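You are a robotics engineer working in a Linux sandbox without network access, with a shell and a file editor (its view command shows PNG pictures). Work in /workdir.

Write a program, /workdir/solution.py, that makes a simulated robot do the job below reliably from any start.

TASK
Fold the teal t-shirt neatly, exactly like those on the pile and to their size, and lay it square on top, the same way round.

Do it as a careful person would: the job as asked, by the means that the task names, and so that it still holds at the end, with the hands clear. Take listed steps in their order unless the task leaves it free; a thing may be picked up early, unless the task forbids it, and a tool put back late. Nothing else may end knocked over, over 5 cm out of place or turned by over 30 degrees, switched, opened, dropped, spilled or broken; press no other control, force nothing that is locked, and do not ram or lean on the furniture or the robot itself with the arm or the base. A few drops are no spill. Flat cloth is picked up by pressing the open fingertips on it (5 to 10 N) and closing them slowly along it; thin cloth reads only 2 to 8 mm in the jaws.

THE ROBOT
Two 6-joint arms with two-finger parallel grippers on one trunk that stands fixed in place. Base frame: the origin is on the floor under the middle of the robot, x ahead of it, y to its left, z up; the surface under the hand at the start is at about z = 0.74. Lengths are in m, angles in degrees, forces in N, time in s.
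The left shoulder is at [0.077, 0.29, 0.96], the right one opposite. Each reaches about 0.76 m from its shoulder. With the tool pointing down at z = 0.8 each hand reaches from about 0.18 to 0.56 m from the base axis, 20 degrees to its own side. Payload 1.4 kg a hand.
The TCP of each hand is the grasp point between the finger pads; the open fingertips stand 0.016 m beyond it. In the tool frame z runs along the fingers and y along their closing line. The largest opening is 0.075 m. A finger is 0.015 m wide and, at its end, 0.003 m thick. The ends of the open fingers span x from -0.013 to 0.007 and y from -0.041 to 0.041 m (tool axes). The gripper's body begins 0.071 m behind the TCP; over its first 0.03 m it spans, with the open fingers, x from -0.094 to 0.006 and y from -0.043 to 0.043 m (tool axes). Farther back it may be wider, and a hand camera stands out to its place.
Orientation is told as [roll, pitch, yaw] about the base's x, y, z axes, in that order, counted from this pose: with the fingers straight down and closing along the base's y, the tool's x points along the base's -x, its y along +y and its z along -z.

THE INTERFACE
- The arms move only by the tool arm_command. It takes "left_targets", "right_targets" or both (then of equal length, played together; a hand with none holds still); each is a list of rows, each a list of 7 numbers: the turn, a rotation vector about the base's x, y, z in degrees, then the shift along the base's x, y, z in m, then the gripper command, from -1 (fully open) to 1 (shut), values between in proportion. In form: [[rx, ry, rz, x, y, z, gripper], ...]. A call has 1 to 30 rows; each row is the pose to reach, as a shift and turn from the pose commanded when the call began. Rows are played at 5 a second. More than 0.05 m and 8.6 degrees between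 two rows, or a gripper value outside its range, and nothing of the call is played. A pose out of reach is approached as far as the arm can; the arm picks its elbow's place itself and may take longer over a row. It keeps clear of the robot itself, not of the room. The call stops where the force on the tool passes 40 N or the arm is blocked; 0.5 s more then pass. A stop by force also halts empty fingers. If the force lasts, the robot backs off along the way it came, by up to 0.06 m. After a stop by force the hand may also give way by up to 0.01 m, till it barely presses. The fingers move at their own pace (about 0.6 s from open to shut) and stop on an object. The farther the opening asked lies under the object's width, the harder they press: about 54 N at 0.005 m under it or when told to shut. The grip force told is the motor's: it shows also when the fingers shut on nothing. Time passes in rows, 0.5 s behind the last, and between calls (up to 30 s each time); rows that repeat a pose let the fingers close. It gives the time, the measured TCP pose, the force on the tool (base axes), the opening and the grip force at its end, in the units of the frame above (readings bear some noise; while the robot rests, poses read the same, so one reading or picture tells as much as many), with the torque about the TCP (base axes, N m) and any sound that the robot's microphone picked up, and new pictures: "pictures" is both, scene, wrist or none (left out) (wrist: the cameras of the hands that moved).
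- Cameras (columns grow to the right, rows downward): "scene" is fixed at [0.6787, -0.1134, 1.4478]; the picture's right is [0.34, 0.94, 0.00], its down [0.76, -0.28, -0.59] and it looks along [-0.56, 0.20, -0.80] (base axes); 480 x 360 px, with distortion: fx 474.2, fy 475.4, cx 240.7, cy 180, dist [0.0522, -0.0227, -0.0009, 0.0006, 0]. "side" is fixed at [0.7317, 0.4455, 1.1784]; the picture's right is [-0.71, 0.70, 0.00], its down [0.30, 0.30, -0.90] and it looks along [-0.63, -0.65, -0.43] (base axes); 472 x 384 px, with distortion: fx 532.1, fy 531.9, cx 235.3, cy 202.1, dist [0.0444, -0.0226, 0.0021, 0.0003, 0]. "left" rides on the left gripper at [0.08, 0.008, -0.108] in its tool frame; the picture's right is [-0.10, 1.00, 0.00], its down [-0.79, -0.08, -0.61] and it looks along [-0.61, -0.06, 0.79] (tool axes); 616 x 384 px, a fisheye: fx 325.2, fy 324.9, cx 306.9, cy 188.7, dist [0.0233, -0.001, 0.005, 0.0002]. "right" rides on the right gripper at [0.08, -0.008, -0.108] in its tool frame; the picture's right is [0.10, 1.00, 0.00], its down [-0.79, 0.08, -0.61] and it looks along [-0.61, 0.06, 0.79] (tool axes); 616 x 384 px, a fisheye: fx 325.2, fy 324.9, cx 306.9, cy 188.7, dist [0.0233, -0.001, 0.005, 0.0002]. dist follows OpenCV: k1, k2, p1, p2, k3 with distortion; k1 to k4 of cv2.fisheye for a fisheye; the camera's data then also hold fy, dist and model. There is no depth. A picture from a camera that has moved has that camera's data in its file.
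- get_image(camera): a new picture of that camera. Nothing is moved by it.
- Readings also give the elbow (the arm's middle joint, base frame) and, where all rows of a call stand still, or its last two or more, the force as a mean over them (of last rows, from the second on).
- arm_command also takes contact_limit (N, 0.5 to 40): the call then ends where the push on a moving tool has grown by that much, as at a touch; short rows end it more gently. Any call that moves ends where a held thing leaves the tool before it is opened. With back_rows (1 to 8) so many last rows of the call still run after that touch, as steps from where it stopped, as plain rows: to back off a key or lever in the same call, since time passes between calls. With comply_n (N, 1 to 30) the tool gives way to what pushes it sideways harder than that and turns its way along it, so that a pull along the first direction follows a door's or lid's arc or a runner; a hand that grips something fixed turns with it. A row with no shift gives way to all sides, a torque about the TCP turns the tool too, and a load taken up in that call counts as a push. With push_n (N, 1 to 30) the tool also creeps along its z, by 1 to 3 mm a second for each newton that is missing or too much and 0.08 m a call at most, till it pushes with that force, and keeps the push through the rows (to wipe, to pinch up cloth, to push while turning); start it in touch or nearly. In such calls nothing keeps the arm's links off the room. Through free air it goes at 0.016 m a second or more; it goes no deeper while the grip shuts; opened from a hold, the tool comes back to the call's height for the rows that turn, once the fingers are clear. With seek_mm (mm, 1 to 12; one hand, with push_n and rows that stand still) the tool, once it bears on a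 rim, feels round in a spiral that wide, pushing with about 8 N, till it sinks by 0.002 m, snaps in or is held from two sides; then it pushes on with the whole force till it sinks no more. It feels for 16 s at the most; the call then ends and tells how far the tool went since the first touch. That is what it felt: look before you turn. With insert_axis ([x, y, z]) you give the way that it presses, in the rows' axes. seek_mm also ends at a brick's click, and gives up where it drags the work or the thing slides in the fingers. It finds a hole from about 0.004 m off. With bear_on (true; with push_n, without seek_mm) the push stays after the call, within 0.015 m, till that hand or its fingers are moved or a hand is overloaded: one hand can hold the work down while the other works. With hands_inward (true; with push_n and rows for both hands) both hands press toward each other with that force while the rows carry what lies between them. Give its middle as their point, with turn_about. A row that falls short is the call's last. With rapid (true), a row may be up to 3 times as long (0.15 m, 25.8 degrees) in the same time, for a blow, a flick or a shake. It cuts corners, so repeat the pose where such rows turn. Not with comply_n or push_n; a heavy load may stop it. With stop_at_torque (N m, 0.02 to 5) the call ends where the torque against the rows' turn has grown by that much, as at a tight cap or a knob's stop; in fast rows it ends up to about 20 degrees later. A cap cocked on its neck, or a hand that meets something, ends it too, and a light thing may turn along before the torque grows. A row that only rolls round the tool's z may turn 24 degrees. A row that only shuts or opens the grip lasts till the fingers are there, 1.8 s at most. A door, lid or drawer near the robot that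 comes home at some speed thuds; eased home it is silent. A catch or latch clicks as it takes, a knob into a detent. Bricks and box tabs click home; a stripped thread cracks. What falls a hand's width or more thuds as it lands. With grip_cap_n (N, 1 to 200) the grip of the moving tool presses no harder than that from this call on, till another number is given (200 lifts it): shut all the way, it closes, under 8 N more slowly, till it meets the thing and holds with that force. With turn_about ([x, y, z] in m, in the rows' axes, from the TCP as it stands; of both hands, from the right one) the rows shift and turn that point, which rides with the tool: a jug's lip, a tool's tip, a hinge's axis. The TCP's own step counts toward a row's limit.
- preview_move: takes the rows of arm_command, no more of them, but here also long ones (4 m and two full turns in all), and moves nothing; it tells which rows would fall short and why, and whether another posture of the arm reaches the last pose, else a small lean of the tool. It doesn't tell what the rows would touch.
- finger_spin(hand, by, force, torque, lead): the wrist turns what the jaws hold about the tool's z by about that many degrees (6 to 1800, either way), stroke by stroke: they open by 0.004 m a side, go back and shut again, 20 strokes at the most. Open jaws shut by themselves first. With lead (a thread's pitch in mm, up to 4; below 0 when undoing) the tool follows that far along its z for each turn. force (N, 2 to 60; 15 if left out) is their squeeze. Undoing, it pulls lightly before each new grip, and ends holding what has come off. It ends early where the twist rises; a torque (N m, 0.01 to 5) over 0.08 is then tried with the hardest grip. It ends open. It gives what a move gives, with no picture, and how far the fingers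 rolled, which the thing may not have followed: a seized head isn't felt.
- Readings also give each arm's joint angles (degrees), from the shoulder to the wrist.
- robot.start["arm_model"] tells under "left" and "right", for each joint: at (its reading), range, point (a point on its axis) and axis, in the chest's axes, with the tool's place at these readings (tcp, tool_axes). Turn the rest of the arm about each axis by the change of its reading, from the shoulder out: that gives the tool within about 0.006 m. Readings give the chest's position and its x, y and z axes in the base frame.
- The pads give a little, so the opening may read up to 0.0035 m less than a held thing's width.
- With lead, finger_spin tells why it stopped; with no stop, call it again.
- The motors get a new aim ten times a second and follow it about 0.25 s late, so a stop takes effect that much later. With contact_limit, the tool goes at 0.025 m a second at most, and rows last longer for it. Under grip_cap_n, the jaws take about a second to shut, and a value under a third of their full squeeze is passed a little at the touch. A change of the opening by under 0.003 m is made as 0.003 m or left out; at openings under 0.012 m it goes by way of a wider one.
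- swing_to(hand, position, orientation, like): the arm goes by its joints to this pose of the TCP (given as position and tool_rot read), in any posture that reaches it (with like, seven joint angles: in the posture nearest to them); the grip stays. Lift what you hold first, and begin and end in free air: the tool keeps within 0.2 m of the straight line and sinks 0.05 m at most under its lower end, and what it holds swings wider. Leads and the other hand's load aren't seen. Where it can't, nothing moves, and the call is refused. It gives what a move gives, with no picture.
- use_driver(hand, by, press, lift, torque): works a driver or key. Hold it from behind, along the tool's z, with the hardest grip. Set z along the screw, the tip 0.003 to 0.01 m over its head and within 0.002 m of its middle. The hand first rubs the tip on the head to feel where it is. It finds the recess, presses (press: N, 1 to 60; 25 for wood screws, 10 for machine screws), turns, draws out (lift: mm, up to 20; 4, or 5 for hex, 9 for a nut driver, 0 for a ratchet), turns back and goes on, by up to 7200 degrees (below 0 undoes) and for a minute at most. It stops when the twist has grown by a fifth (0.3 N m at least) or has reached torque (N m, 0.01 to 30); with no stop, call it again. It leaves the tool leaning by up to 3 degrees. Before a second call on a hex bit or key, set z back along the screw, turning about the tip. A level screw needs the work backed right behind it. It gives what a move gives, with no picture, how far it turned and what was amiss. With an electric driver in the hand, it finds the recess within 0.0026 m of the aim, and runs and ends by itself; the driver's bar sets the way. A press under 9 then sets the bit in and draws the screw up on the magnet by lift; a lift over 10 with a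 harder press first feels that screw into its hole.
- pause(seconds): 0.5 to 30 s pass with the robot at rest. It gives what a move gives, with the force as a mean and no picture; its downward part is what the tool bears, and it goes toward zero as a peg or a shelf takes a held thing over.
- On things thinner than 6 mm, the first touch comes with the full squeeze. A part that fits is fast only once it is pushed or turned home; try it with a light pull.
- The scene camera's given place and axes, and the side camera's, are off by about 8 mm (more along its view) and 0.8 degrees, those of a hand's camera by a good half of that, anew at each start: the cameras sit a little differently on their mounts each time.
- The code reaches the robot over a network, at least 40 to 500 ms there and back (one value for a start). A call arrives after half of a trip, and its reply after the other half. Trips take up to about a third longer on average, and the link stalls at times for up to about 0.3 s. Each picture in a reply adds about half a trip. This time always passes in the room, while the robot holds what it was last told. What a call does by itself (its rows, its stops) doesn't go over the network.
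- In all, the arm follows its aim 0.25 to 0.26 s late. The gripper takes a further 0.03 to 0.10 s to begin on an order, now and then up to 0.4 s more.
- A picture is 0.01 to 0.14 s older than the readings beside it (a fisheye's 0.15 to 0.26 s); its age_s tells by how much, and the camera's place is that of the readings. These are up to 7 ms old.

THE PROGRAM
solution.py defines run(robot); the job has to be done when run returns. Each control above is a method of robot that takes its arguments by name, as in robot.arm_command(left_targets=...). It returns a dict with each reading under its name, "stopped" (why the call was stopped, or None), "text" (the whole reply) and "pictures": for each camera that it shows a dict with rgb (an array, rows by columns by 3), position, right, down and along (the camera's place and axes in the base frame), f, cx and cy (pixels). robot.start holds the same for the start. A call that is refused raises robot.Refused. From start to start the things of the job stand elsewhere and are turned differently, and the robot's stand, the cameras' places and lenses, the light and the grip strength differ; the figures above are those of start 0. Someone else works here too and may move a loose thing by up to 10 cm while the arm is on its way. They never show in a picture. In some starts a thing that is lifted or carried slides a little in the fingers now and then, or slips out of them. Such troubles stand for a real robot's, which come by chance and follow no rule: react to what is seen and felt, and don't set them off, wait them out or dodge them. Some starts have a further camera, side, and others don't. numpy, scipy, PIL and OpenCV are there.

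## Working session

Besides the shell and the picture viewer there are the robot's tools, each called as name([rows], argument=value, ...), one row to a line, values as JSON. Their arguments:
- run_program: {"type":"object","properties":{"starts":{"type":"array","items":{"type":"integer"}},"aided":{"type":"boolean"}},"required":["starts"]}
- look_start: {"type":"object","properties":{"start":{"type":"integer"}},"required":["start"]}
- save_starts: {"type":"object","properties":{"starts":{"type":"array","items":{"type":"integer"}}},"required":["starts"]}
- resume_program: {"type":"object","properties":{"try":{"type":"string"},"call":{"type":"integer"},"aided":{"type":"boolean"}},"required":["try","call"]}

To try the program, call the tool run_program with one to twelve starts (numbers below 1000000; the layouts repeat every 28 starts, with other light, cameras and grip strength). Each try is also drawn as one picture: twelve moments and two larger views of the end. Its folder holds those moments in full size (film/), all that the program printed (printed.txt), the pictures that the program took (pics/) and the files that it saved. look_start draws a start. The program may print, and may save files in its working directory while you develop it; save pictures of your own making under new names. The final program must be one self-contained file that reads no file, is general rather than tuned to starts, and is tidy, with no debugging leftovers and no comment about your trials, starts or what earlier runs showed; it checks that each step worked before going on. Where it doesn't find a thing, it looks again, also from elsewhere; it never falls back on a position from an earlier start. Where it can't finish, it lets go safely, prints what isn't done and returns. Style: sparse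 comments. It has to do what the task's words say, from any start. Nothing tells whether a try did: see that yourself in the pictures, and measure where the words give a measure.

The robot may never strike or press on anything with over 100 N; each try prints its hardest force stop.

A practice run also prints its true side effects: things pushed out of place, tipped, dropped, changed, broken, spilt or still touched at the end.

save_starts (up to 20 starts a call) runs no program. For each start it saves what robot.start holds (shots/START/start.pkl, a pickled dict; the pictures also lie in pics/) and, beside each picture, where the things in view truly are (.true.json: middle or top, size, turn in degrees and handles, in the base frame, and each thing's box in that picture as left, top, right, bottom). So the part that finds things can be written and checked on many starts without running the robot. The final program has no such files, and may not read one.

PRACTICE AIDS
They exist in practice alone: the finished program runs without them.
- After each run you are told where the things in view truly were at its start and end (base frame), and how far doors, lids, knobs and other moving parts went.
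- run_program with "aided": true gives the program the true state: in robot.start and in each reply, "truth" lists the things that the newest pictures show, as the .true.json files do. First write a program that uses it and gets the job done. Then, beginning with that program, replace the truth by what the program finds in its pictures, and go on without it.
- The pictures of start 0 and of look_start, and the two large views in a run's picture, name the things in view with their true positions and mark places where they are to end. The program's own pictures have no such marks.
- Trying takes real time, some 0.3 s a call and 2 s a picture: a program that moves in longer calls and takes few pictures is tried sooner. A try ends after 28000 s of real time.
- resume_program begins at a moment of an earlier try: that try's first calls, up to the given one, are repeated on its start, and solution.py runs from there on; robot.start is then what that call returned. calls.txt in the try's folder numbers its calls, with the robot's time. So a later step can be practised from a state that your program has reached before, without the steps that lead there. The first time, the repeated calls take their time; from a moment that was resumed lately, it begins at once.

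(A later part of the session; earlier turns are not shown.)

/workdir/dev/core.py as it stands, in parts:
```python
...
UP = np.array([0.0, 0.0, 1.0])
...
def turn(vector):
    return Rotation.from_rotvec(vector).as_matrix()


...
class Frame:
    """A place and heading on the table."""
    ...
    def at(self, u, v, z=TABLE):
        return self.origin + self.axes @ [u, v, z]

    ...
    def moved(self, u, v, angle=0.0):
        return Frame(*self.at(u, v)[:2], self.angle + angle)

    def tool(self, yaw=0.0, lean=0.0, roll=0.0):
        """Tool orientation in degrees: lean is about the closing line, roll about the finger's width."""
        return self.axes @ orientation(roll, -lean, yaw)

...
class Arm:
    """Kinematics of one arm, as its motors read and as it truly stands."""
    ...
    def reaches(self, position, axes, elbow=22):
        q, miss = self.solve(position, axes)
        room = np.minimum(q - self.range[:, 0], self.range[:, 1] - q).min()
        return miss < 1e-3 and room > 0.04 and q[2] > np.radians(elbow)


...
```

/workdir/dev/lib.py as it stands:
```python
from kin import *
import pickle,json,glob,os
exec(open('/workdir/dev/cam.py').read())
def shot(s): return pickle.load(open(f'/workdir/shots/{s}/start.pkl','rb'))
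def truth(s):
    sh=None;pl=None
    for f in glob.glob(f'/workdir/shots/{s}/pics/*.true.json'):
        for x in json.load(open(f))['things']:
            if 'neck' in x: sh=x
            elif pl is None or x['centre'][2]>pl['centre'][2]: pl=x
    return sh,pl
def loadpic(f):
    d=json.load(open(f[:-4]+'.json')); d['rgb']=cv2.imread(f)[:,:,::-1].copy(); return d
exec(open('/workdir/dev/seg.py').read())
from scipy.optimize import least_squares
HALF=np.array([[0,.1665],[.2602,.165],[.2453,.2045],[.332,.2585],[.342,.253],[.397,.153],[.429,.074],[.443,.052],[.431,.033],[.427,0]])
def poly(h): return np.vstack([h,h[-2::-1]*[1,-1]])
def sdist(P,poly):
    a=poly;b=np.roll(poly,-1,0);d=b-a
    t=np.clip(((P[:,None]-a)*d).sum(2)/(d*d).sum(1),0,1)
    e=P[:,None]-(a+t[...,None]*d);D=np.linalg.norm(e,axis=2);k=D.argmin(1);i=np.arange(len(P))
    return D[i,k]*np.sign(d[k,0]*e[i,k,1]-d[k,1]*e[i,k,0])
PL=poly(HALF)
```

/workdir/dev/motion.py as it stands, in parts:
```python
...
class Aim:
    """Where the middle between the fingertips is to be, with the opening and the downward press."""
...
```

```bash
cd /workdir/dev; cat common.py; cat e9.py e6.py
```

```text
def other(h): return 'right' if h=='left' else 'left'
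def ok(arm,p,R): return arm.reaches(Aim(p,R).tcp,R)
def least_lean(arm,frame,points,yaw=0,roll=0):
    for lean in range(0,46,3):
        if all(ok(arm,p,frame.tool(yaw,lean,roll)) for p in points): return lean
    return 45
def stretch(arm,p,R):
    out=(p-arm.points[0])*[1,1,0];ax=np.cross(out,UP)/np.linalg.norm(out)
    for a in range(0,60,3):
        if ok(arm,p,turn(np.radians(a)*ax)@R): break
    return turn(np.radians(a)*ax)@R
def pinch(robot,grips,force=6,rows=4):
    op={h:Aim(p+o*w/2,R,w) for h,(p,o,w,R) in grips.items()}
    shut={h:Aim(p+o*0.002,R,0,force) for h,(p,o,w,R) in grips.items()}
    robot.move({h:a.but(UP*0.04) for h,a in op.items()},{**{h:a.but(UP*0.006) for h,a in op.items()},'rows':2},{**{h:a.but(press=force) for h,a in op.items()},'rows':2},{'rows':1},{**shut,'rows':rows},{'rows':2})
    return {h:a.but(press=0) for h,a in shut.items()}
def fold_one(robot,shirt,h,u,ve,H,to=None,bulge=0,roll=0,n=10,d=0.036,vf=0.097,rel=1):
    s=SIDE[h];v=ve-d;out=s*shirt.axes[:,1];arm=robot.arms[h]
    u1,v1=to or (u,2*vf-v)
    lean=least_lean(arm,shirt,[shirt.at(u,s*v)])
    R=shirt.tool(0,lean);p=shirt.at(u,s*v,TABLE+0.001+0.005*np.sin(np.radians(lean)))
    robot.move({h:Aim(p+UP*0.08,R,d+0.008)})
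    pinch(robot,{h:(p,out,d+0.008,R)})
    R1=stretch(arm,shirt.at(u1,s*(v1-0.04),TABLE+0.03),turn(np.radians(s*roll)*shirt.axes[:,0])@R)
    legs=[]
    for t in np.linspace(0,1,n+1)[1:]:
        k=(1-np.cos(t*np.pi))/2*0.5+t*0.5;b=np.sin(t*np.pi)**0.6 if t<1 else 0
        legs.append({h:Aim(shirt.at(u+k*(u1-u)+bulge*b,s*(v+k*(v1-v)),TABLE+0.002+H*b+0.012*min(1,t*4)),turn(t*turn_vector(R1@R.T))@R,0)})
    robot.move(*legs,pace=0.048)
    a=legs[-1][h]
    if rel==1: robot.move({h:a.but(-out*0.018,opening=0.04),'rows':2},{h:a.but(-out*0.035+UP*0.012,opening=0.04)},{h:a.but(-out*0.02+UP*0.08,opening=0.04)})
    if rel==2: robot.move({h:a.but(-out*0.008,opening=0.02),'rows':2},{h:a.but(-out*0.045,opening=0.02),'rows':3},{h:a.but(-out*0.04+UP*0.08,opening=0.02)})
def overview(robot,shirt):
    aims={}
    for h in HANDS:
        s=SIDE[h];p=shirt.at(0.2,s*0.14,0.96);aims[h]=Aim(p,stretch(robot.arms[h],p,shirt.tool(-90*s,8)))
    return robot.look(aims)
def box(length,width): return np.array([[0,width/2],[length,width/2],[length,-width/2],[0,-width/2]])
def pile_truth(raw):
    t=max([t for _,_,r in raw.log for t in r.get('truth') or [] if t['name'].startswith('folded')],key=lambda t:t['centre'][2])
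    return Frame(*t['centre'][:2],np.radians(t['yaw']+90)).moved(-0.1145,0)
def watch(robot,h,target,dx=0,far=0.2,z=0.86):
    p=np.array([target[0]+dx,target[1]+SIDE[h]*far,z]);R=turn(np.arctan2(*(target-p)[1::-1])*UP)@orientation(0,-25,0)
    robot.move({h:Aim(p,stretch(robot.arms[h],p,R))})
def snap(robot,h,name):
    r=robot.robot.get_image(camera=h);cv2.imwrite(name+'.png',r['pictures'][h]['rgb'][:,:,::-1])
def half_fold(robot,strip,h,H,end=0.415,d=0.04,sweep=0.035):
    s=SIDE[h];arm=robot.arms[h];U=strip.axes[:,0];R=strip.tool(-90*s);p=strip.at(d,0,TABLE+0.001)
    robot.move({h:Aim(p+UP*0.08-U*0.02,R,d+0.008)})
    pinch(robot,{h:(p,-U,d+0.008,R)})
    u1=end-d;R1=stretch(arm,strip.at(u1+sweep,0,TABLE+0.05),R);legs=[];n=14
    for t in np.linspace(0,1,n+1)[1:]:
        k=(1-np.cos(t*np.pi))/2*0.5+t*0.5;b=np.sin(t*np.pi)**0.7 if t<1 else 0
        legs.append({h:Aim(strip.at(d+k*(u1-d),0,TABLE+0.002+H*b+0.025*min(1,t*3)),turn(t*turn_vector(R1@R.T))@R,0)})
    robot.move(*legs[:7],pace=0.048);snap(robot,other(h),'a1')
    robot.move(*legs[7:],pace=0.048);snap(robot,other(h),'a2')
    a=legs[-1][h]
    robot.move({h:a.but(U*0.008,opening=0.02),'rows':2},{h:a.but(U*sweep,opening=0.02),'rows':3},{h:a.but(U*(sweep-0.02)+UP*0.07,opening=0.02)})
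    snap(robot,other(h),'a3')
def tilt_for(arm,p,R,axis,top=60):
    for a in range(0,top,3):
        if ok(arm,p,turn(np.radians(a)*axis)@R): break
    return a
def half_fold2(robot,strip,H,lean=30,v=0.068,end=0.415,d=0.04,sweep=0.035,zend=0.025):
    U=strip.axes[:,0];V=strip.axes[:,1]
    R={h:strip.tool(-90*SIDE[h],lean) for h in HANDS};p={h:strip.at(d,SIDE[h]*v,TABLE+0.001+0.005*np.sin(np.radians(lean))) for h in HANDS}
    robot.move({h:Aim(p[h]+UP*0.08-U*0.02,R[h],d+0.01) for h in HANDS})
    pinch(robot,{h:(p[h],-U,d+0.01,R[h]) for h in HANDS})
    u1=end-d;fw=max(tilt_for(robot.arms[h],strip.at(u1+sweep,SIDE[h]*v,TABLE+0.05),R[h],-V) for h in HANDS);legs=[];n=14
    robot.robot.say('fw',fw)
    for t in np.linspace(0,1,n+1)[1:]:
        k=(1-np.cos(t*np.pi))/2*0.5+t*0.5;b=np.sin(t*np.pi)**0.7 if t<1 else 0
        legs.append({h:Aim(strip.at(d+k*(u1-d),SIDE[h]*v,TABLE+0.002+H*b+zend*min(1,t*3)),turn(-V*np.radians(fw)*k**2)@R[h],0) for h in HANDS})
    robot.move(*legs,pace=0.048)
    e=legs[-1]
    robot.move({**{h:a.but(U*0.008,opening=0.02) for h,a in e.items()},'rows':2},{**{h:a.but(U*sweep,opening=0.02) for h,a in e.items()},'rows':3},{h:a.but(U*(sweep-0.03)+UP*0.06+V*SIDE[h]*0.02,opening=0.02) for h,a in e.items()})
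def sides(robot,shirt,hem):
    for i,h in enumerate(HANDS):
        robot.move({other(h):facing(other(h),0.33,0.27,0.93,shirt.at(0.2,0))})
        if hem: fold_one(robot,shirt,h,0.05,0.1665,0.02,to=hem,rel=2)
        fold_one(robot,shirt,h,0.325,0.254,0.035,vf=0.094,rel=2)
def snapu(robot,h,name):
    r=robot.robot.get_image(camera=h);cv2.imwrite(name+'.png',r['pictures'][h]['rgb'][::-1,::-1,::-1][70:,108:508])
def eye(robot,h,p,target,lean):
    p=np.array(p);R=turn(np.arctan2(*(target-p)[1::-1])*UP)@orientation(0,-lean,0);return Aim(p,stretch(robot.arms[h],p,R))
def pick(robot,pack,rho,w=0.06,push=-0.003,yaw=90,deep=0.8):
    h='right';U=pack.axes[:,0];R=turn(-np.radians(rho)*pack.axes[:,1])@pack.tool(yaw);c=U*np.cos(np.radians(rho))+UP*np.sin(np.radians(rho))
    low=lambda u,w,z=0,press=0:Aim(pack.at(u,0,TABLE+0.002+z)+c*w/2,R,w,press)
    robot.move({h:low(-0.02,w,0.07)},{h:low(-0.015,w,0.008),'rows':3},{h:low(-0.015,w,0,3),'rows':2},{h:low(push,w,0,3),'rows':2},{'rows':1})
    a=low(push+w*np.cos(np.radians(rho))*deep,0,0,3)
    robot.move({h:a,'rows':5},{'rows':2})
    return a
def make_pack(robot):
    raw=robot.robot;shirt=survey(robot)
    sides(robot,shirt,None)
    views=overview(robot,shirt)
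    strip,size,_=fit_shape(views,box,shirt,(0.43,0.189),(0.03,0.03),TABLE+0.008)
    half_fold2(robot,strip,0.12,36,0.075,end=0.375)
    views=overview(robot,shirt.moved(0.05,0));tr(raw,strip)
    pack,size,_=fit_shape(views,box,strip.moved(0.21,0),(0.22,0.189),(0.03,0.03),TABLE+0.014);raw.say('TRUTH pack',strip.local(pack.origin),pack.angle-strip.angle,size)
    topview(views,pack,'top',z=TABLE+0.015,lines=[box(0.229,0.189)],half=0.15,top=0.29,low=-0.06)
    return pack
def result(robot,pile):
    h='right';views=[]
    for u,v,yaw in ((0.0,0.0,0),(0.11,-0.09,90)):
        p=pile.at(u,v,1.04);views+=robot.look({h:Aim(p,stretch(robot.arms[h],p,pile.tool(yaw)))})
    tr(robot.robot,pile);topview(views,pile,'end',z=0.825,lines=[box(0.229,0.189)],half=0.16,top=0.3,low=-0.07)
def rim(views,frame,z): return np.vstack([frame.local(v.rim_at(z)[0]) for v in views])
def med(P,axis,at,lo,hi,span=0.035):
    k=(abs(P[:,axis]-at)<span)&(P[:,1-axis]>lo)&(P[:,1-axis]<hi);return np.median(P[k,axis]) if k.sum()>3 else np.nan
def strip_measure(views,shirt):
    m={}
    for w in views:
        h=w.arm.hand;P=rim([w],shirt,TABLE+0.008);m[h]=[med(P,1,SIDE[h]*0.095,a,b) for a,b in((0.01,0.06),(0.17,0.24),(0.33,0.39))]
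    P=rim(views,shirt,CLOTH);m['hem']=med(P,0,0,-0.04,0.04);m['neck']=med(P,0,0.427,-0.025,0.025)
    return m
def half_fold3(robot,strip,m,H=0.12,lean=33,inset=0.02,short=0.045,d=0.04,sweep=0.035,zend=0.025,op=0.04,force=5,out=0.016):
    U=strip.axes[:,0];V=strip.axes[:,1];u0=m['hem']+d
    v0={h:m[h][0]-SIDE[h]*inset for h in HANDS};dv=(m['left'][2]+m['right'][2]-m['left'][0]-m['right'][0])/2
    R={h:strip.tool(-90*SIDE[h],lean) for h in HANDS};p={h:strip.at(u0,v0[h],TABLE+0.001+0.005*np.sin(np.radians(lean))) for h in HANDS}
    robot.move({h:Aim(p[h]+UP*0.08-U*0.01,R[h],d+out) for h in HANDS})
    pinch(robot,{h:(p[h],-U,d+out,R[h]) for h in HANDS},force)
    u1=m['neck']-short-d;fw=max(tilt_for(robot.arms[h],strip.at(u1+sweep,v0[h]+dv,TABLE+0.05),R[h],-V) for h in HANDS);legs=[];n=14
    for t in np.linspace(0,1,n+1)[1:]:
        k=(1-np.cos(t*np.pi))/2*0.5+t*0.5;b=np.sin(t*np.pi)**0.7 if t<1 else 0
        legs.append({h:Aim(strip.at(u0+k*(u1-u0),v0[h]+k*dv,TABLE+0.002+H*b+zend*min(1,t*3)),turn(-V*np.radians(fw)*k**2)@R[h],0) for h in HANDS})
    robot.move(*legs,pace=0.048)
    e=legs[-1]
    robot.move({**{h:a.but(U*(op/2-0.002),opening=op) for h,a in e.items()},'rows':2},{**{h:a.but(U*(op/2+sweep-0.01),opening=op) for h,a in e.items()},'rows':3},{**{h:a.but(U*(op/2+sweep-0.02)+UP*0.07,opening=op) for h,a in e.items()},'rows':3})
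def sides2(robot,shirt,du=0,vf=0.094,H=0.035,n=10):
    for i,h in enumerate(HANDS):
        robot.move({other(h):facing(other(h),0.33,0.27,0.93,shirt.at(0.2,0))})
        fold_one(robot,shirt,h,0.325,0.254,H,to=(0.325+du,2*vf-0.218),rel=2,n=n)
def experiment(raw):
    N=number(raw);L=0.2
    A=[(0.24,L+0.04,10),(0.24,L+0.01,10),(0.19,L-0.02,15),(0.11,0.11,25),(0.05,0.05,35),(0.005,0.02,40)]
    B=[(0.30,L+0.04,10),(0.28,L,10),(0.21,0.12,25),(0.14,0.06,40),(0.07,0.035,50),(0.005,0.02,50)]
    C=[(0.25,L+0.04,0),(0.24,L+0.01,0),(0.17,L-0.02,0),(0.08,0.12,0),(0.02,0.06,0),(0.0,0.02,0)]
    rho,deep,path,pace={45:(20,0.8,A,0.03),73:(35,0.8,B,0.03),101:(20,0.5,C,0.03),129:(35,0.5,A,0.049),157:(10,0.9,B,0.049),185:(35,1.0,A,0.02)}[N]
    robot=Robot(raw);pack=make_pack(robot);pile=pile_truth(raw);h='right'
    robot.move({'left':eye(robot,'left',pack.at(0.03,0.24,0.9),pack.at(0.05,0),40)})
    a=pick(robot,pack,rho,deep=deep);snapu(robot,'left','b1')
    P=lambda u,z,r:{h:Aim(pack.at(u,0,TABLE+z),stretch(robot.arms[h],pack.at(u,0,TABLE+z),turn(-np.radians(r)*pack.axes[:,1])@pack.tool(90)),0)}
    robot.move({h:a.but(UP*0.03,press=0),'rows':2},P(0.04,0.12,rho/2));snapu(robot,'left','b2')
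    robot.move(P(0.07,0.2,0),{**P(0.05,0.31,0),'left':eye(robot,'left',pack.at(0.03,0.24,1.0),pack.at(0.05,0),45)});snapu(robot,'left','b3')
    mid=pile.at(0.05,0.05,TABLE+0.33);R=lambda yaw:stretch(robot.arms[h],mid,pile.tool(yaw))
    robot.move({h:Aim(mid,R(0),0),'left':eye(robot,'left',[0.42,-0.12,0.97],pile.at(0.12,0),40)},{h:Aim(mid,R(-90),0)},pace=0.03)
    Z=0.802;legs=[]
    for u,z,lean in path:
        p=pile.at(u,0,Z+z);legs.append({h:Aim(p,stretch(robot.arms[h],p,turn(-np.radians(lean)*pile.axes[:,1])@pile.tool(-90)),0)})
    robot.move(*legs[:1],pace=0.03);snapu(robot,'left','c1')
    if pace<0.04: robot.move(*legs[1:4],pace=pace);snapu(robot,'left','c2');robot.move(*legs[4:],pace=pace)
    else: snapu(robot,'left','c2');robot.move(*legs[1:],pace=pace)
    snapu(robot,'left','c3')
    a=legs[-1][h];U=pile.axes[:,0]
    robot.move({h:a.but(opening=0.035),'rows':2},{h:a.but(-U*0.04+UP*0.02,opening=0.035),'rows':3},{h:a.but(-U*0.04+UP*0.12,opening=0.035)});snapu(robot,'left','c4')
    result(robot,pile)
def slide(robot,a,b,spots,force):
    legs=[];n=int(np.ceil(max(a.gap(b,np.array([p for p in spots.values()]))/0.015,2)))
    frames=[Frame(*(a.origin+(b.origin-a.origin)*t)[:2],a.angle+t*wrap(b.angle-a.angle)) for t in np.linspace(0,1,n+1)]
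    lean={h:max(least_lean(robot.arms[h],f,[f.at(*spots[h])]) for f in (a,b)) for h in spots}
    robot.robot.say('lean',lean)
    pose=lambda f,z,press:{h:Aim(f.at(*spots[h],TABLE+0.002+z+0.005*np.sin(np.radians(lean[h]))),f.tool(0,lean[h]),press=press) for h in spots}
    robot.move(pose(a,0.05,0),{**pose(a,0.006,0),'rows':2},{**pose(a,0,force),'rows':2},{'rows':1})
    robot.move(*[pose(f,0,force) for f in frames[1:]],{'rows':1})
    robot.move({**pose(b,0.004,0),'rows':2},pose(b,0.06,0))
def experiment(raw):
    N=number(raw)
    y,u,v,force={2:(0.10,0.14,0.11,4),16:(0.06,0.08,0.11,4),23:(0.04,0.16,0.11,2.5),25:(0,0.2,0.11,4),27:(0,0.16,0.12,6),10:(0,0.2,0.12,3)}[N]
    robot=Robot(raw);shirt=survey(robot);goal=Frame(0.22,y,0)
    slide(robot,shirt,goal,{h:(u,SIDE[h]*v) for h in HANDS},force)
    views=overview(robot,goal);tr(raw,goal)
    topview(views,goal,'top',lines=[PATTERN],top=0.52,half=0.3)
```

```bash
cd /workdir; ls runs | tr '\n' ' '; echo; du -sh runs; df -h . | tail -1; nproc; cat dev/e1.py dev/grid.py; cat dev/t7.py
```

```text
002_start1 004_start0 005_start1 006_start0 006_start13 006_start21 007_start13 007_start19 007_start21 007_start22 008_start13 008_start14 008_start19 008_start22 009_start0 009_start13 009_start17 009_start19 011_start101 011_start129 011_start157 011_start185 011_start213 011_start241 011_start269 011_start297 011_start325 011_start353 011_start45 011_start73 012_start101 012_start129 012_start157 012_start185 012_start213 012_start241 012_start269 012_start297 012_start325 012_start353 012_start45 012_start73 013_start10 013_start16 013_start2 013_start23 013_start25 013_start27 014_start101 014_start129 014_start157 014_start185 014_start45 014_start73 015_start101 015_start129 015_start157 015_start185 015_start45 015_start73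 016_start101 016_start129 016_start157 016_start185 016_start45 016_start73 017_start101 017_start129 017_start157 017_start185 017_start213 017_start241 017_start269 017_start297 017_start45 017_start73 
1.8G	runs
/dev/vda        252G  3.3G   78G   4% /
2
def run(robot):
    g=Rig(robot)
    rs=np.random.RandomState(1)
    ax=np.array([0,0,1.])
    for h,sg in (('left',1),('right',-1)):
        o='right' if h=='left' else 'left'
        g.go(**{o:([0.28,-sg*0.42,1.0],rpy(0,0,0))})
        K=Kin(robot.start['arm_model'][h],np.array(robot.start['chest position']))
        n=0
        while n<16:
            p=np.array([rs.uniform(0.27,0.6),sg*rs.uniform(-0.1,0.25),rs.uniform(0.84,1.0)])
            t=np.array([0.47,0.03])-p[:2]
            yaw=np.degrees(np.arctan2(t[1],t[0]))+rs.uniform(-40,40)
            if abs(yaw)>130: continue
            az=np.arctan2(p[1]-sg*0.3,p[0]-0.06)
            R=rv(np.radians(rs.uniform(-5,40))*np.array([np.sin(az),-np.cos(az),0]))@rpy(0,0,yaw)
            q0=K.at.copy();q0[0]=-sg*az
            q,e=K.ik(p,R,q0)
            if e>1e-3 or (np.minimum(q-K.rng[:,0],K.rng[:,1]-q)<0.1).any() or q[2]<0.4: continue
            if abs(Rot.from_matrix(R@g.cmd[h][1].T).magnitude())>2.0: continue
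            g.go(**{h:(p,R)}); g.go(**{h:(p,R)},n=1,pictures='wrist'); n+=1
        g.go(**{h:([0.28,sg*0.42,1.0],rpy(0,0,0))})
    g.log.insert(0,robot.start)
    g.save()
import sys,cv2,numpy as np,glob,os
# grid.py out cols width files...
out,cols,w=sys.argv[1],int(sys.argv[2]),int(sys.argv[3]);ims=[]
fs=[f for f in sys.argv[4:] if os.path.exists(f)]
h=max(int(w*cv2.imread(f).shape[0]/cv2.imread(f).shape[1]) for f in fs)
for f in fs:
    im=cv2.imread(f);s=min(w/im.shape[1],h/im.shape[0]);im=cv2.resize(im,None,fx=s,fy=s,interpolation=cv2.INTER_AREA if s<1 else cv2.INTER_CUBIC)
    c=np.zeros((h,w,3),np.uint8);c[:im.shape[0],:im.shape[1]]=im[:h,:w]
    tag=[p for p in f.split('/') if 'start' in p];tag=(tag[0].split('start')[1]+' ' if tag else '')+os.path.basename(f)[:-4]
    cv2.putText(c,tag,(4,16),0,0.55,(0,255,255),1);ims.append(c)
while len(ims)%cols: ims.append(np.zeros((h,w,3),np.uint8))
cv2.imwrite(out,np.vstack([np.hstack(ims[i:i+cols]) for i in range(0,len(ims),cols)]))
import pickle,time,json,glob
from core import *
from lib import truth,shot
np.set_printoptions(suppress=True,linewidth=200,precision=1)
def tframe(sh):
    c=np.array(sh['own_corners'])[:,:2];o=(c[0]+c[1])/2;ax=np.array(sh['neck'][:2])-o
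    return Frame(*o,np.arctan2(ax[1],ax[0]))
if __name__=='__main__':
  for s in (0,13,21):
    log=pickle.load(open(f'../runs/006_start{s}/log.pkl','rb'));st=log[0];T=tframe(truth(s)[0])
    arms={h:Arm(st,h) for h in HANDS}
    t=time.time()
    V={h:[View(r,arms[h]) for r in log if h in (r.get('pictures') or {})] for h in HANDS}
    f,score=find_shape([V[h][0] for h in HANDS],PATTERN,np.radians(np.arange(-180,180,6)))
    print(s,'score',score,f.gap(T,PATTERN),time.time()-t)
    S={h:[(v,0,camera_over_shirt(v,f)) for v in V[h]] for h in HANDS}
    print([sum(x[2] is None for x in S[h]) for h in HANDS]);S={h:[x for x in S[h] if x[2]] for h in HANDS}
    for n in (4,6,17):
        for h in HANDS: arms[h].errors=np.zeros(15)
        t=time.time();(g,),w=calibrate(arms,S['left'][:n]+S['right'][:n],[f])
        print(' n',n,'gap %.4f'%g.gap(T,PATTERN),'t %.1f'%(time.time()-t),'worst',w.max())
        for h in HANDS:
            E=[]
            for v,_,(p,R,W) in S[h]:
                a,b=v.arm.camera(v.q);tcp=v.arm.true_pose(v.q)[0];loc=b.T@(tcp-a)
                E.append(np.r_[np.degrees(turn_vector(g.axes.T@b@R.T)),1e3*(g.axes.T@(tcp-g.origin)-(p+R@loc))])
            E=np.array(E);e=arms[h].errors;print('    ',h,np.median(np.abs(E),0)*1.48,np.abs(E).max(0),np.degrees(e[:6]),e[6:9]*1e3,np.degrees(e[9:12]),e[12:]*1e3)
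```

```bash
cd /workdir; python3 dev/grid.py /tmp/g.png 7 280 $(for s in $(seq 0 27); do echo shots/$s/pics/*scene.png; done); ls shots/0/pics; python3 - <<'E'
import json,glob
print(open(glob.glob('/workdir/shots/0/pics/*scene.true.json')[0]).read()[:2500])
E
```

```text
000_left.json
000_left.png
000_left.true.json
000_right.json
000_right.png
000_right.true.json
000_scene.json
000_scene.png
000_scene.true.json
000_side.json
000_side.png
000_side.true.json
{"time_s": 0.0, "things": [{"name": "teal t-shirt", "centre": [0.448, 0.027, 0.742], "corners": [[0.228, -0.154, 0.742], [0.58, -0.217, 0.743], [0.545, 0.287, 0.743], [0.206, 0.178, 0.742]], "top_z": 0.748, "own_corners": [[0.228, -0.154, 0.742], [0.206, 0.178, 0.742], [0.545, 0.287, 0.743], [0.58, -0.217, 0.743]], "lies_open": 1.0, "neck": [0.65, 0.041, 0.742], "box": [124, 169, 455, 362]}, {"name": "folded teal t-shirt", "centre": [0.368, -0.428, 0.792], "size": [0.189, 0.229, 0.021], "yaw": -64.0, "tilt": 0, "foot_top_z": [0.782, 0.802], "box": [-3, 323, 28, 363]}, {"name": "folded teal t-shirt", "centre": [0.378, -0.43, 0.771], "size": [0.189, 0.229, 0.021], "yaw": -63.0, "tilt": 0, "foot_top_z": [0.758, 0.783], "box": [-3, 324, 33, 363]}, {"name": "folded teal t-shirt", "centre": [0.37, -0.428, 0.75], "size": [0.189, 0.229, 0.021], "yaw": -66.0, "tilt": 0, "foot_top_z": [0.738, 0.762], "box": [-3, 314, 37, 363]}]}
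```

View /tmp/g.png

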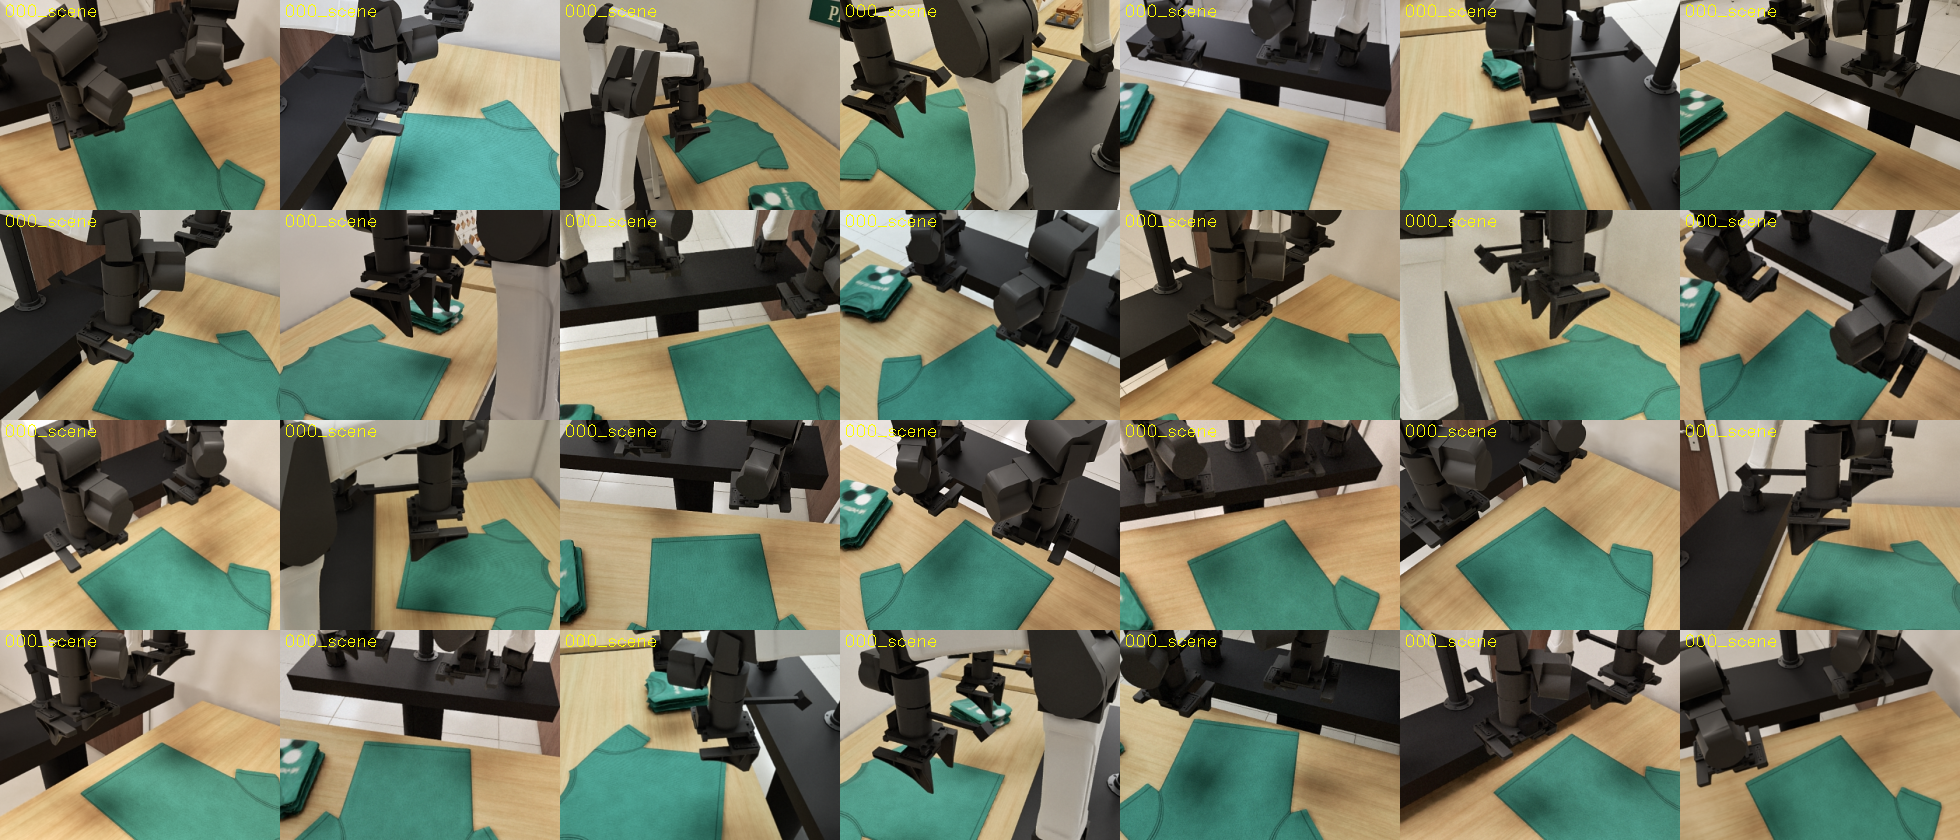

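```bash
cd /workdir; ls runs/016_start157 runs/016_start157/pics; python3 dev/grid.py /tmp/g.png 3 640 $(ls runs/016_start157/pics/*right.png | tail -2) runs/016_start157/end.png runs/016_start157/top.png runs/016_start129/end.png runs/016_start129/top.png; grep TRUTH runs/016_start1{57,29}/trace.txt | cut -c1-330
```

```text
runs/016_start157:
b1.png
b2.png
b3.png
c1.png
c2.png
c3.png
c4.png
calls.txt
film
film.png
last.png
log.pkl
pics
printed.txt
solution.py
top.png
trace.txt

runs/016_start157/pics:
000_left.json
000_left.png
000_right.json
000_right.png
000_scene.json
000_scene.png
000_side.json
000_side.png
001_left.json
001_left.png
001_right.json
001_right.png
002_left.json
002_left.png
002_right.json
002_right.png
004_left.json
004_left.png
004_right.json
004_right.png
005_left.json
005_left.png
005_right.json
005_right.png
007_left.json
007_left.png
007_right.json
007_right.png
023_left.json
023_left.png
023_right.json
023_right.png
031_left.json
031_left.png
031_right.json
031_right.png
036_left.json
036_left.png
039_left.json
039_left.png
041_left.json
041_left.png
045_left.json
045_left.png
046_left.json
046_left.png
049_left.json
049_left.png
051_left.json
051_left.png
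052_right.json
052_right.png
runs/016_start157/trace.txt:TRUTH  {'centre': [0.524, -0.014, 0.753], 'top_z': 0.788, 'own_corners': [[407, -42], [377, 78], [337, -28], [338, 51]], 'lies_open': 0.27, 'neck': [430, 5]}
runs/016_start157/trace.txt:TRUTH pack [0.2054 0.0009] -0.023911861837540724 [0.2134 0.1782]
runs/016_start129/trace.txt:TRUTH  {'centre': [0.527, -0.013, 0.753], 'top_z': 0.788, 'own_corners': [[410, -42], [374, 112], [343, -32], [335, 45]], 'lies_open': 0.28, 'neck': [428, 12]}
runs/016_start129/trace.txt:TRUTH pack [0.2058 0.0059] -0.02785774178142099 [0.2115 0.1771]
```

View /tmp/g.png

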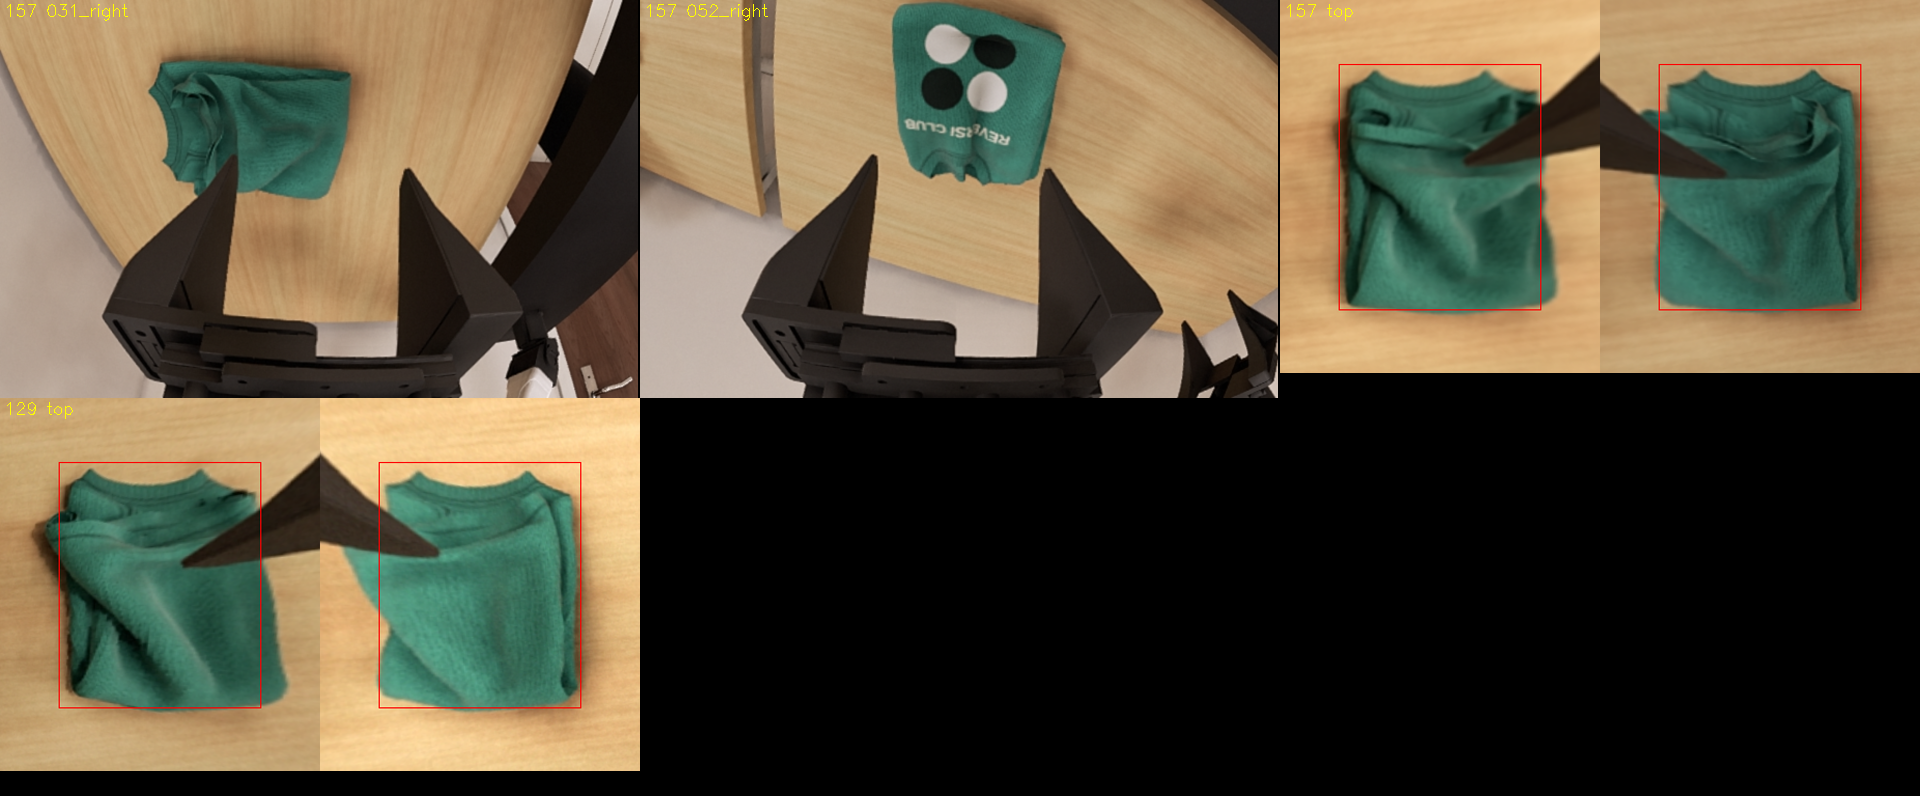

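```bash
cd /workdir/dev; cat > t8.py <<'E'
from core import *
from lib import truth,shot
exec(open('motion.py').read())
np.set_printoptions(suppress=True,linewidth=200,precision=2)
st=shot(0);arm=Arm(st,'right');print(np.degrees(arm.range).T,arm.points,arm.axes,arm.tcp)
for s in range(28):
    st=shot(s);arm=Arm(st,'right');t=truth(s)[1]
    if t is None: print(s,'none');continue
    pile=Frame(*t['centre'][:2],np.radians(t['yaw']+90)).moved(-0.1145,0)
    out=[]
    for u,z in ((0.29,0.24),(0.26,0.19),(0.13,0.07),(0.0,0.02)):
        good=[]
        for lean in range(-30,91,10):
            a=Aim(pile.at(u,0,0.802+z),turn(-np.radians(lean)*pile.axes[:,1])@pile.tool(-90))
            good.append('#' if arm.reaches(a.tcp,a.axes) else '+' if any(arm.reaches(Aim(a.tip,R).tcp,R) for R in [turn(np.radians(y)*UP)@a.axes for y in (10,20)]) else '.')
        out.append(''.join(good[:3])+'|'+''.join(good[3:]))
    print('%2d'%s,pile.origin[:2],'%4.0f'%np.degrees(pile.angle),'  '.join(out))
E
python3 t8.py; grep -h -i 'body' ../runs/*/trace.txt | sort | uniq -c | sort -rn | head -5
```

```text
[[-148.  -88.    2.  -88.    2. -118.]
 [ 173.  118.  175.   88.  178.  118.]] [[ 0.06 -0.3   0.92]
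 [ 0.08 -0.29  0.96]
 [ 0.15 -0.24  1.21]
 [ 0.36 -0.1   1.19]
 [ 0.39 -0.08  1.12]
 [ 0.36 -0.1   1.08]] [[ 0.    0.    1.  ]
 [-0.55  0.83  0.  ]
 [-0.55  0.83  0.  ]
 [-0.55  0.83  0.  ]
 [-0.83 -0.55 -0.01]
 [ 0.    0.01 -1.  ]] [ 0.32 -0.1   0.95]
 0 [ 0.27 -0.48]   26 ...|...#######  ...|..########  +##|#########.  ###|#########.
 1 [ 0.28 -0.25]  -28 ...|..########  ...|.#########  .##|#######...  ##+|++++......
 2 [ 0.45 -0.24]  -16 ...|.....#####  ...|....######  ...|.########.  .##|#######...
 3 [ 0.24 -0.35]  -25 ...|..########  ...|.#########  .##|######++..  ###|###+......
 4 [ 0.29 -0.37]   12 ...|...#######  ...|..########  .+#|########+.  ###|#########+
 5 [ 0.22 -0.35]   16 ...|..########  ...|.#########  +##|#######++.  ###|##########
 6 [ 0.41 -0.48]    6 ...|......####  ...|.....#####  ...|.########+  .##|#########.
 7 [ 0.33 -0.28]  -26 ...|...#######  ...|..########  ..#|########..  ###|##+++.....
 8 [ 0.39 -0.29]   -8 ...|....######  ...|...#######  ...|########+.  ###|######+...
 9 [ 0.41 -0.32]   -8 ...|.....#####  ...|....######  ...|#########.  .##|#######...
10 [ 0.23 -0.46]   14 ...|...#######  ...|.#########  +##|#########.  ###|#########.
11 [ 0.29 -0.28]  -17 ...|...#######  ...|..########  .##|#######+..  ###|####......
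12 [ 0.3  -0.49]    6 ...|....######  ...|...#######  ..#|#########.  ###|#########.
13 [ 0.38 -0.5 ]   26 ...|.....#####  ...|....######  ...|##########  ###|#########.
14 [ 0.35 -0.46]   -6 ...|.....#####  ...|...#######  ...|#########.  ###|########+.
15 [ 0.28 -0.35]    3 ...|...#######  ...|..########  ..#|########+.  ###|#####++++.
16 [ 0.45 -0.36]   23 ...|......####  ...|.....#####  ...|.########+  .+#|#########.
17 [ 0.3  -0.47]   14 ...|....######  ...|..########  ..#|#########.  ###|#########.
18 [ 0.33 -0.48]   25 ...|....######  ...|...#######  ..#|#########.  ###|#########.
19 [ 0.18 -0.4 ]    0 ...|..########  ...|.#########  ###|#######++.  ###|##########
20 [ 0.24 -0.3 ]   -9 ...|..########  ...|.#########  .##|######+...  ###|###+......
21 [ 0.37 -0.4 ]  -14 ...|.....#####  ...|...#######  ...|########+.  +##|#######+..
22 [ 0.37 -0.32]    5 ...|....######  ...|...#######  ...|########+.  ###|#######+..
23 [ 0.26 -0.34]   -1 ...|...#######  ...|.#########  .##|#######+..  ###|####+++++.
24 [ 0.37 -0.3 ]  -27 ...|....######  ...|...#######  ..#|########..  ###|######....
25 [ 0.36 -0.5 ]  -19 ...|.....#####  ...|....######  ...|#########.  .##|#######++.
26 [ 0.29 -0.28]  -20 ...|...#######  ...|..########  .##|#######+..  ###|####......
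27 [ 0.35 -0.58]   23 ...|......####  ...|....######  ...|.#########  ###|#########.
      3       ! right hand out of reach, approached as far as the arm can: row 8 (row 8: the arm would meet the robot's body; short by 0.005 m and 0.0 degrees)
      1       ! right hand out of reach, approached as far as the arm can: row 8 (row 8: the arm would meet the robot's body; short by 0.004 m and 0.0 degrees)
      1       ! right hand out of reach, approached as far as the arm can: row 7 (row 7: the arm would meet the robot's body; short by 0.003 m and 0.0 degrees)
      1       ! right hand out of reach, approached as far as the arm can: row 6 (row 6: the arm would meet the robot's body; short by 0.012 m and 2.0 degrees)
      1       ! right hand out of reach, approached as far as the arm can: row 6 (row 6: the arm would meet the robot's body; short by 0.009 m and 2.0 degrees)
```

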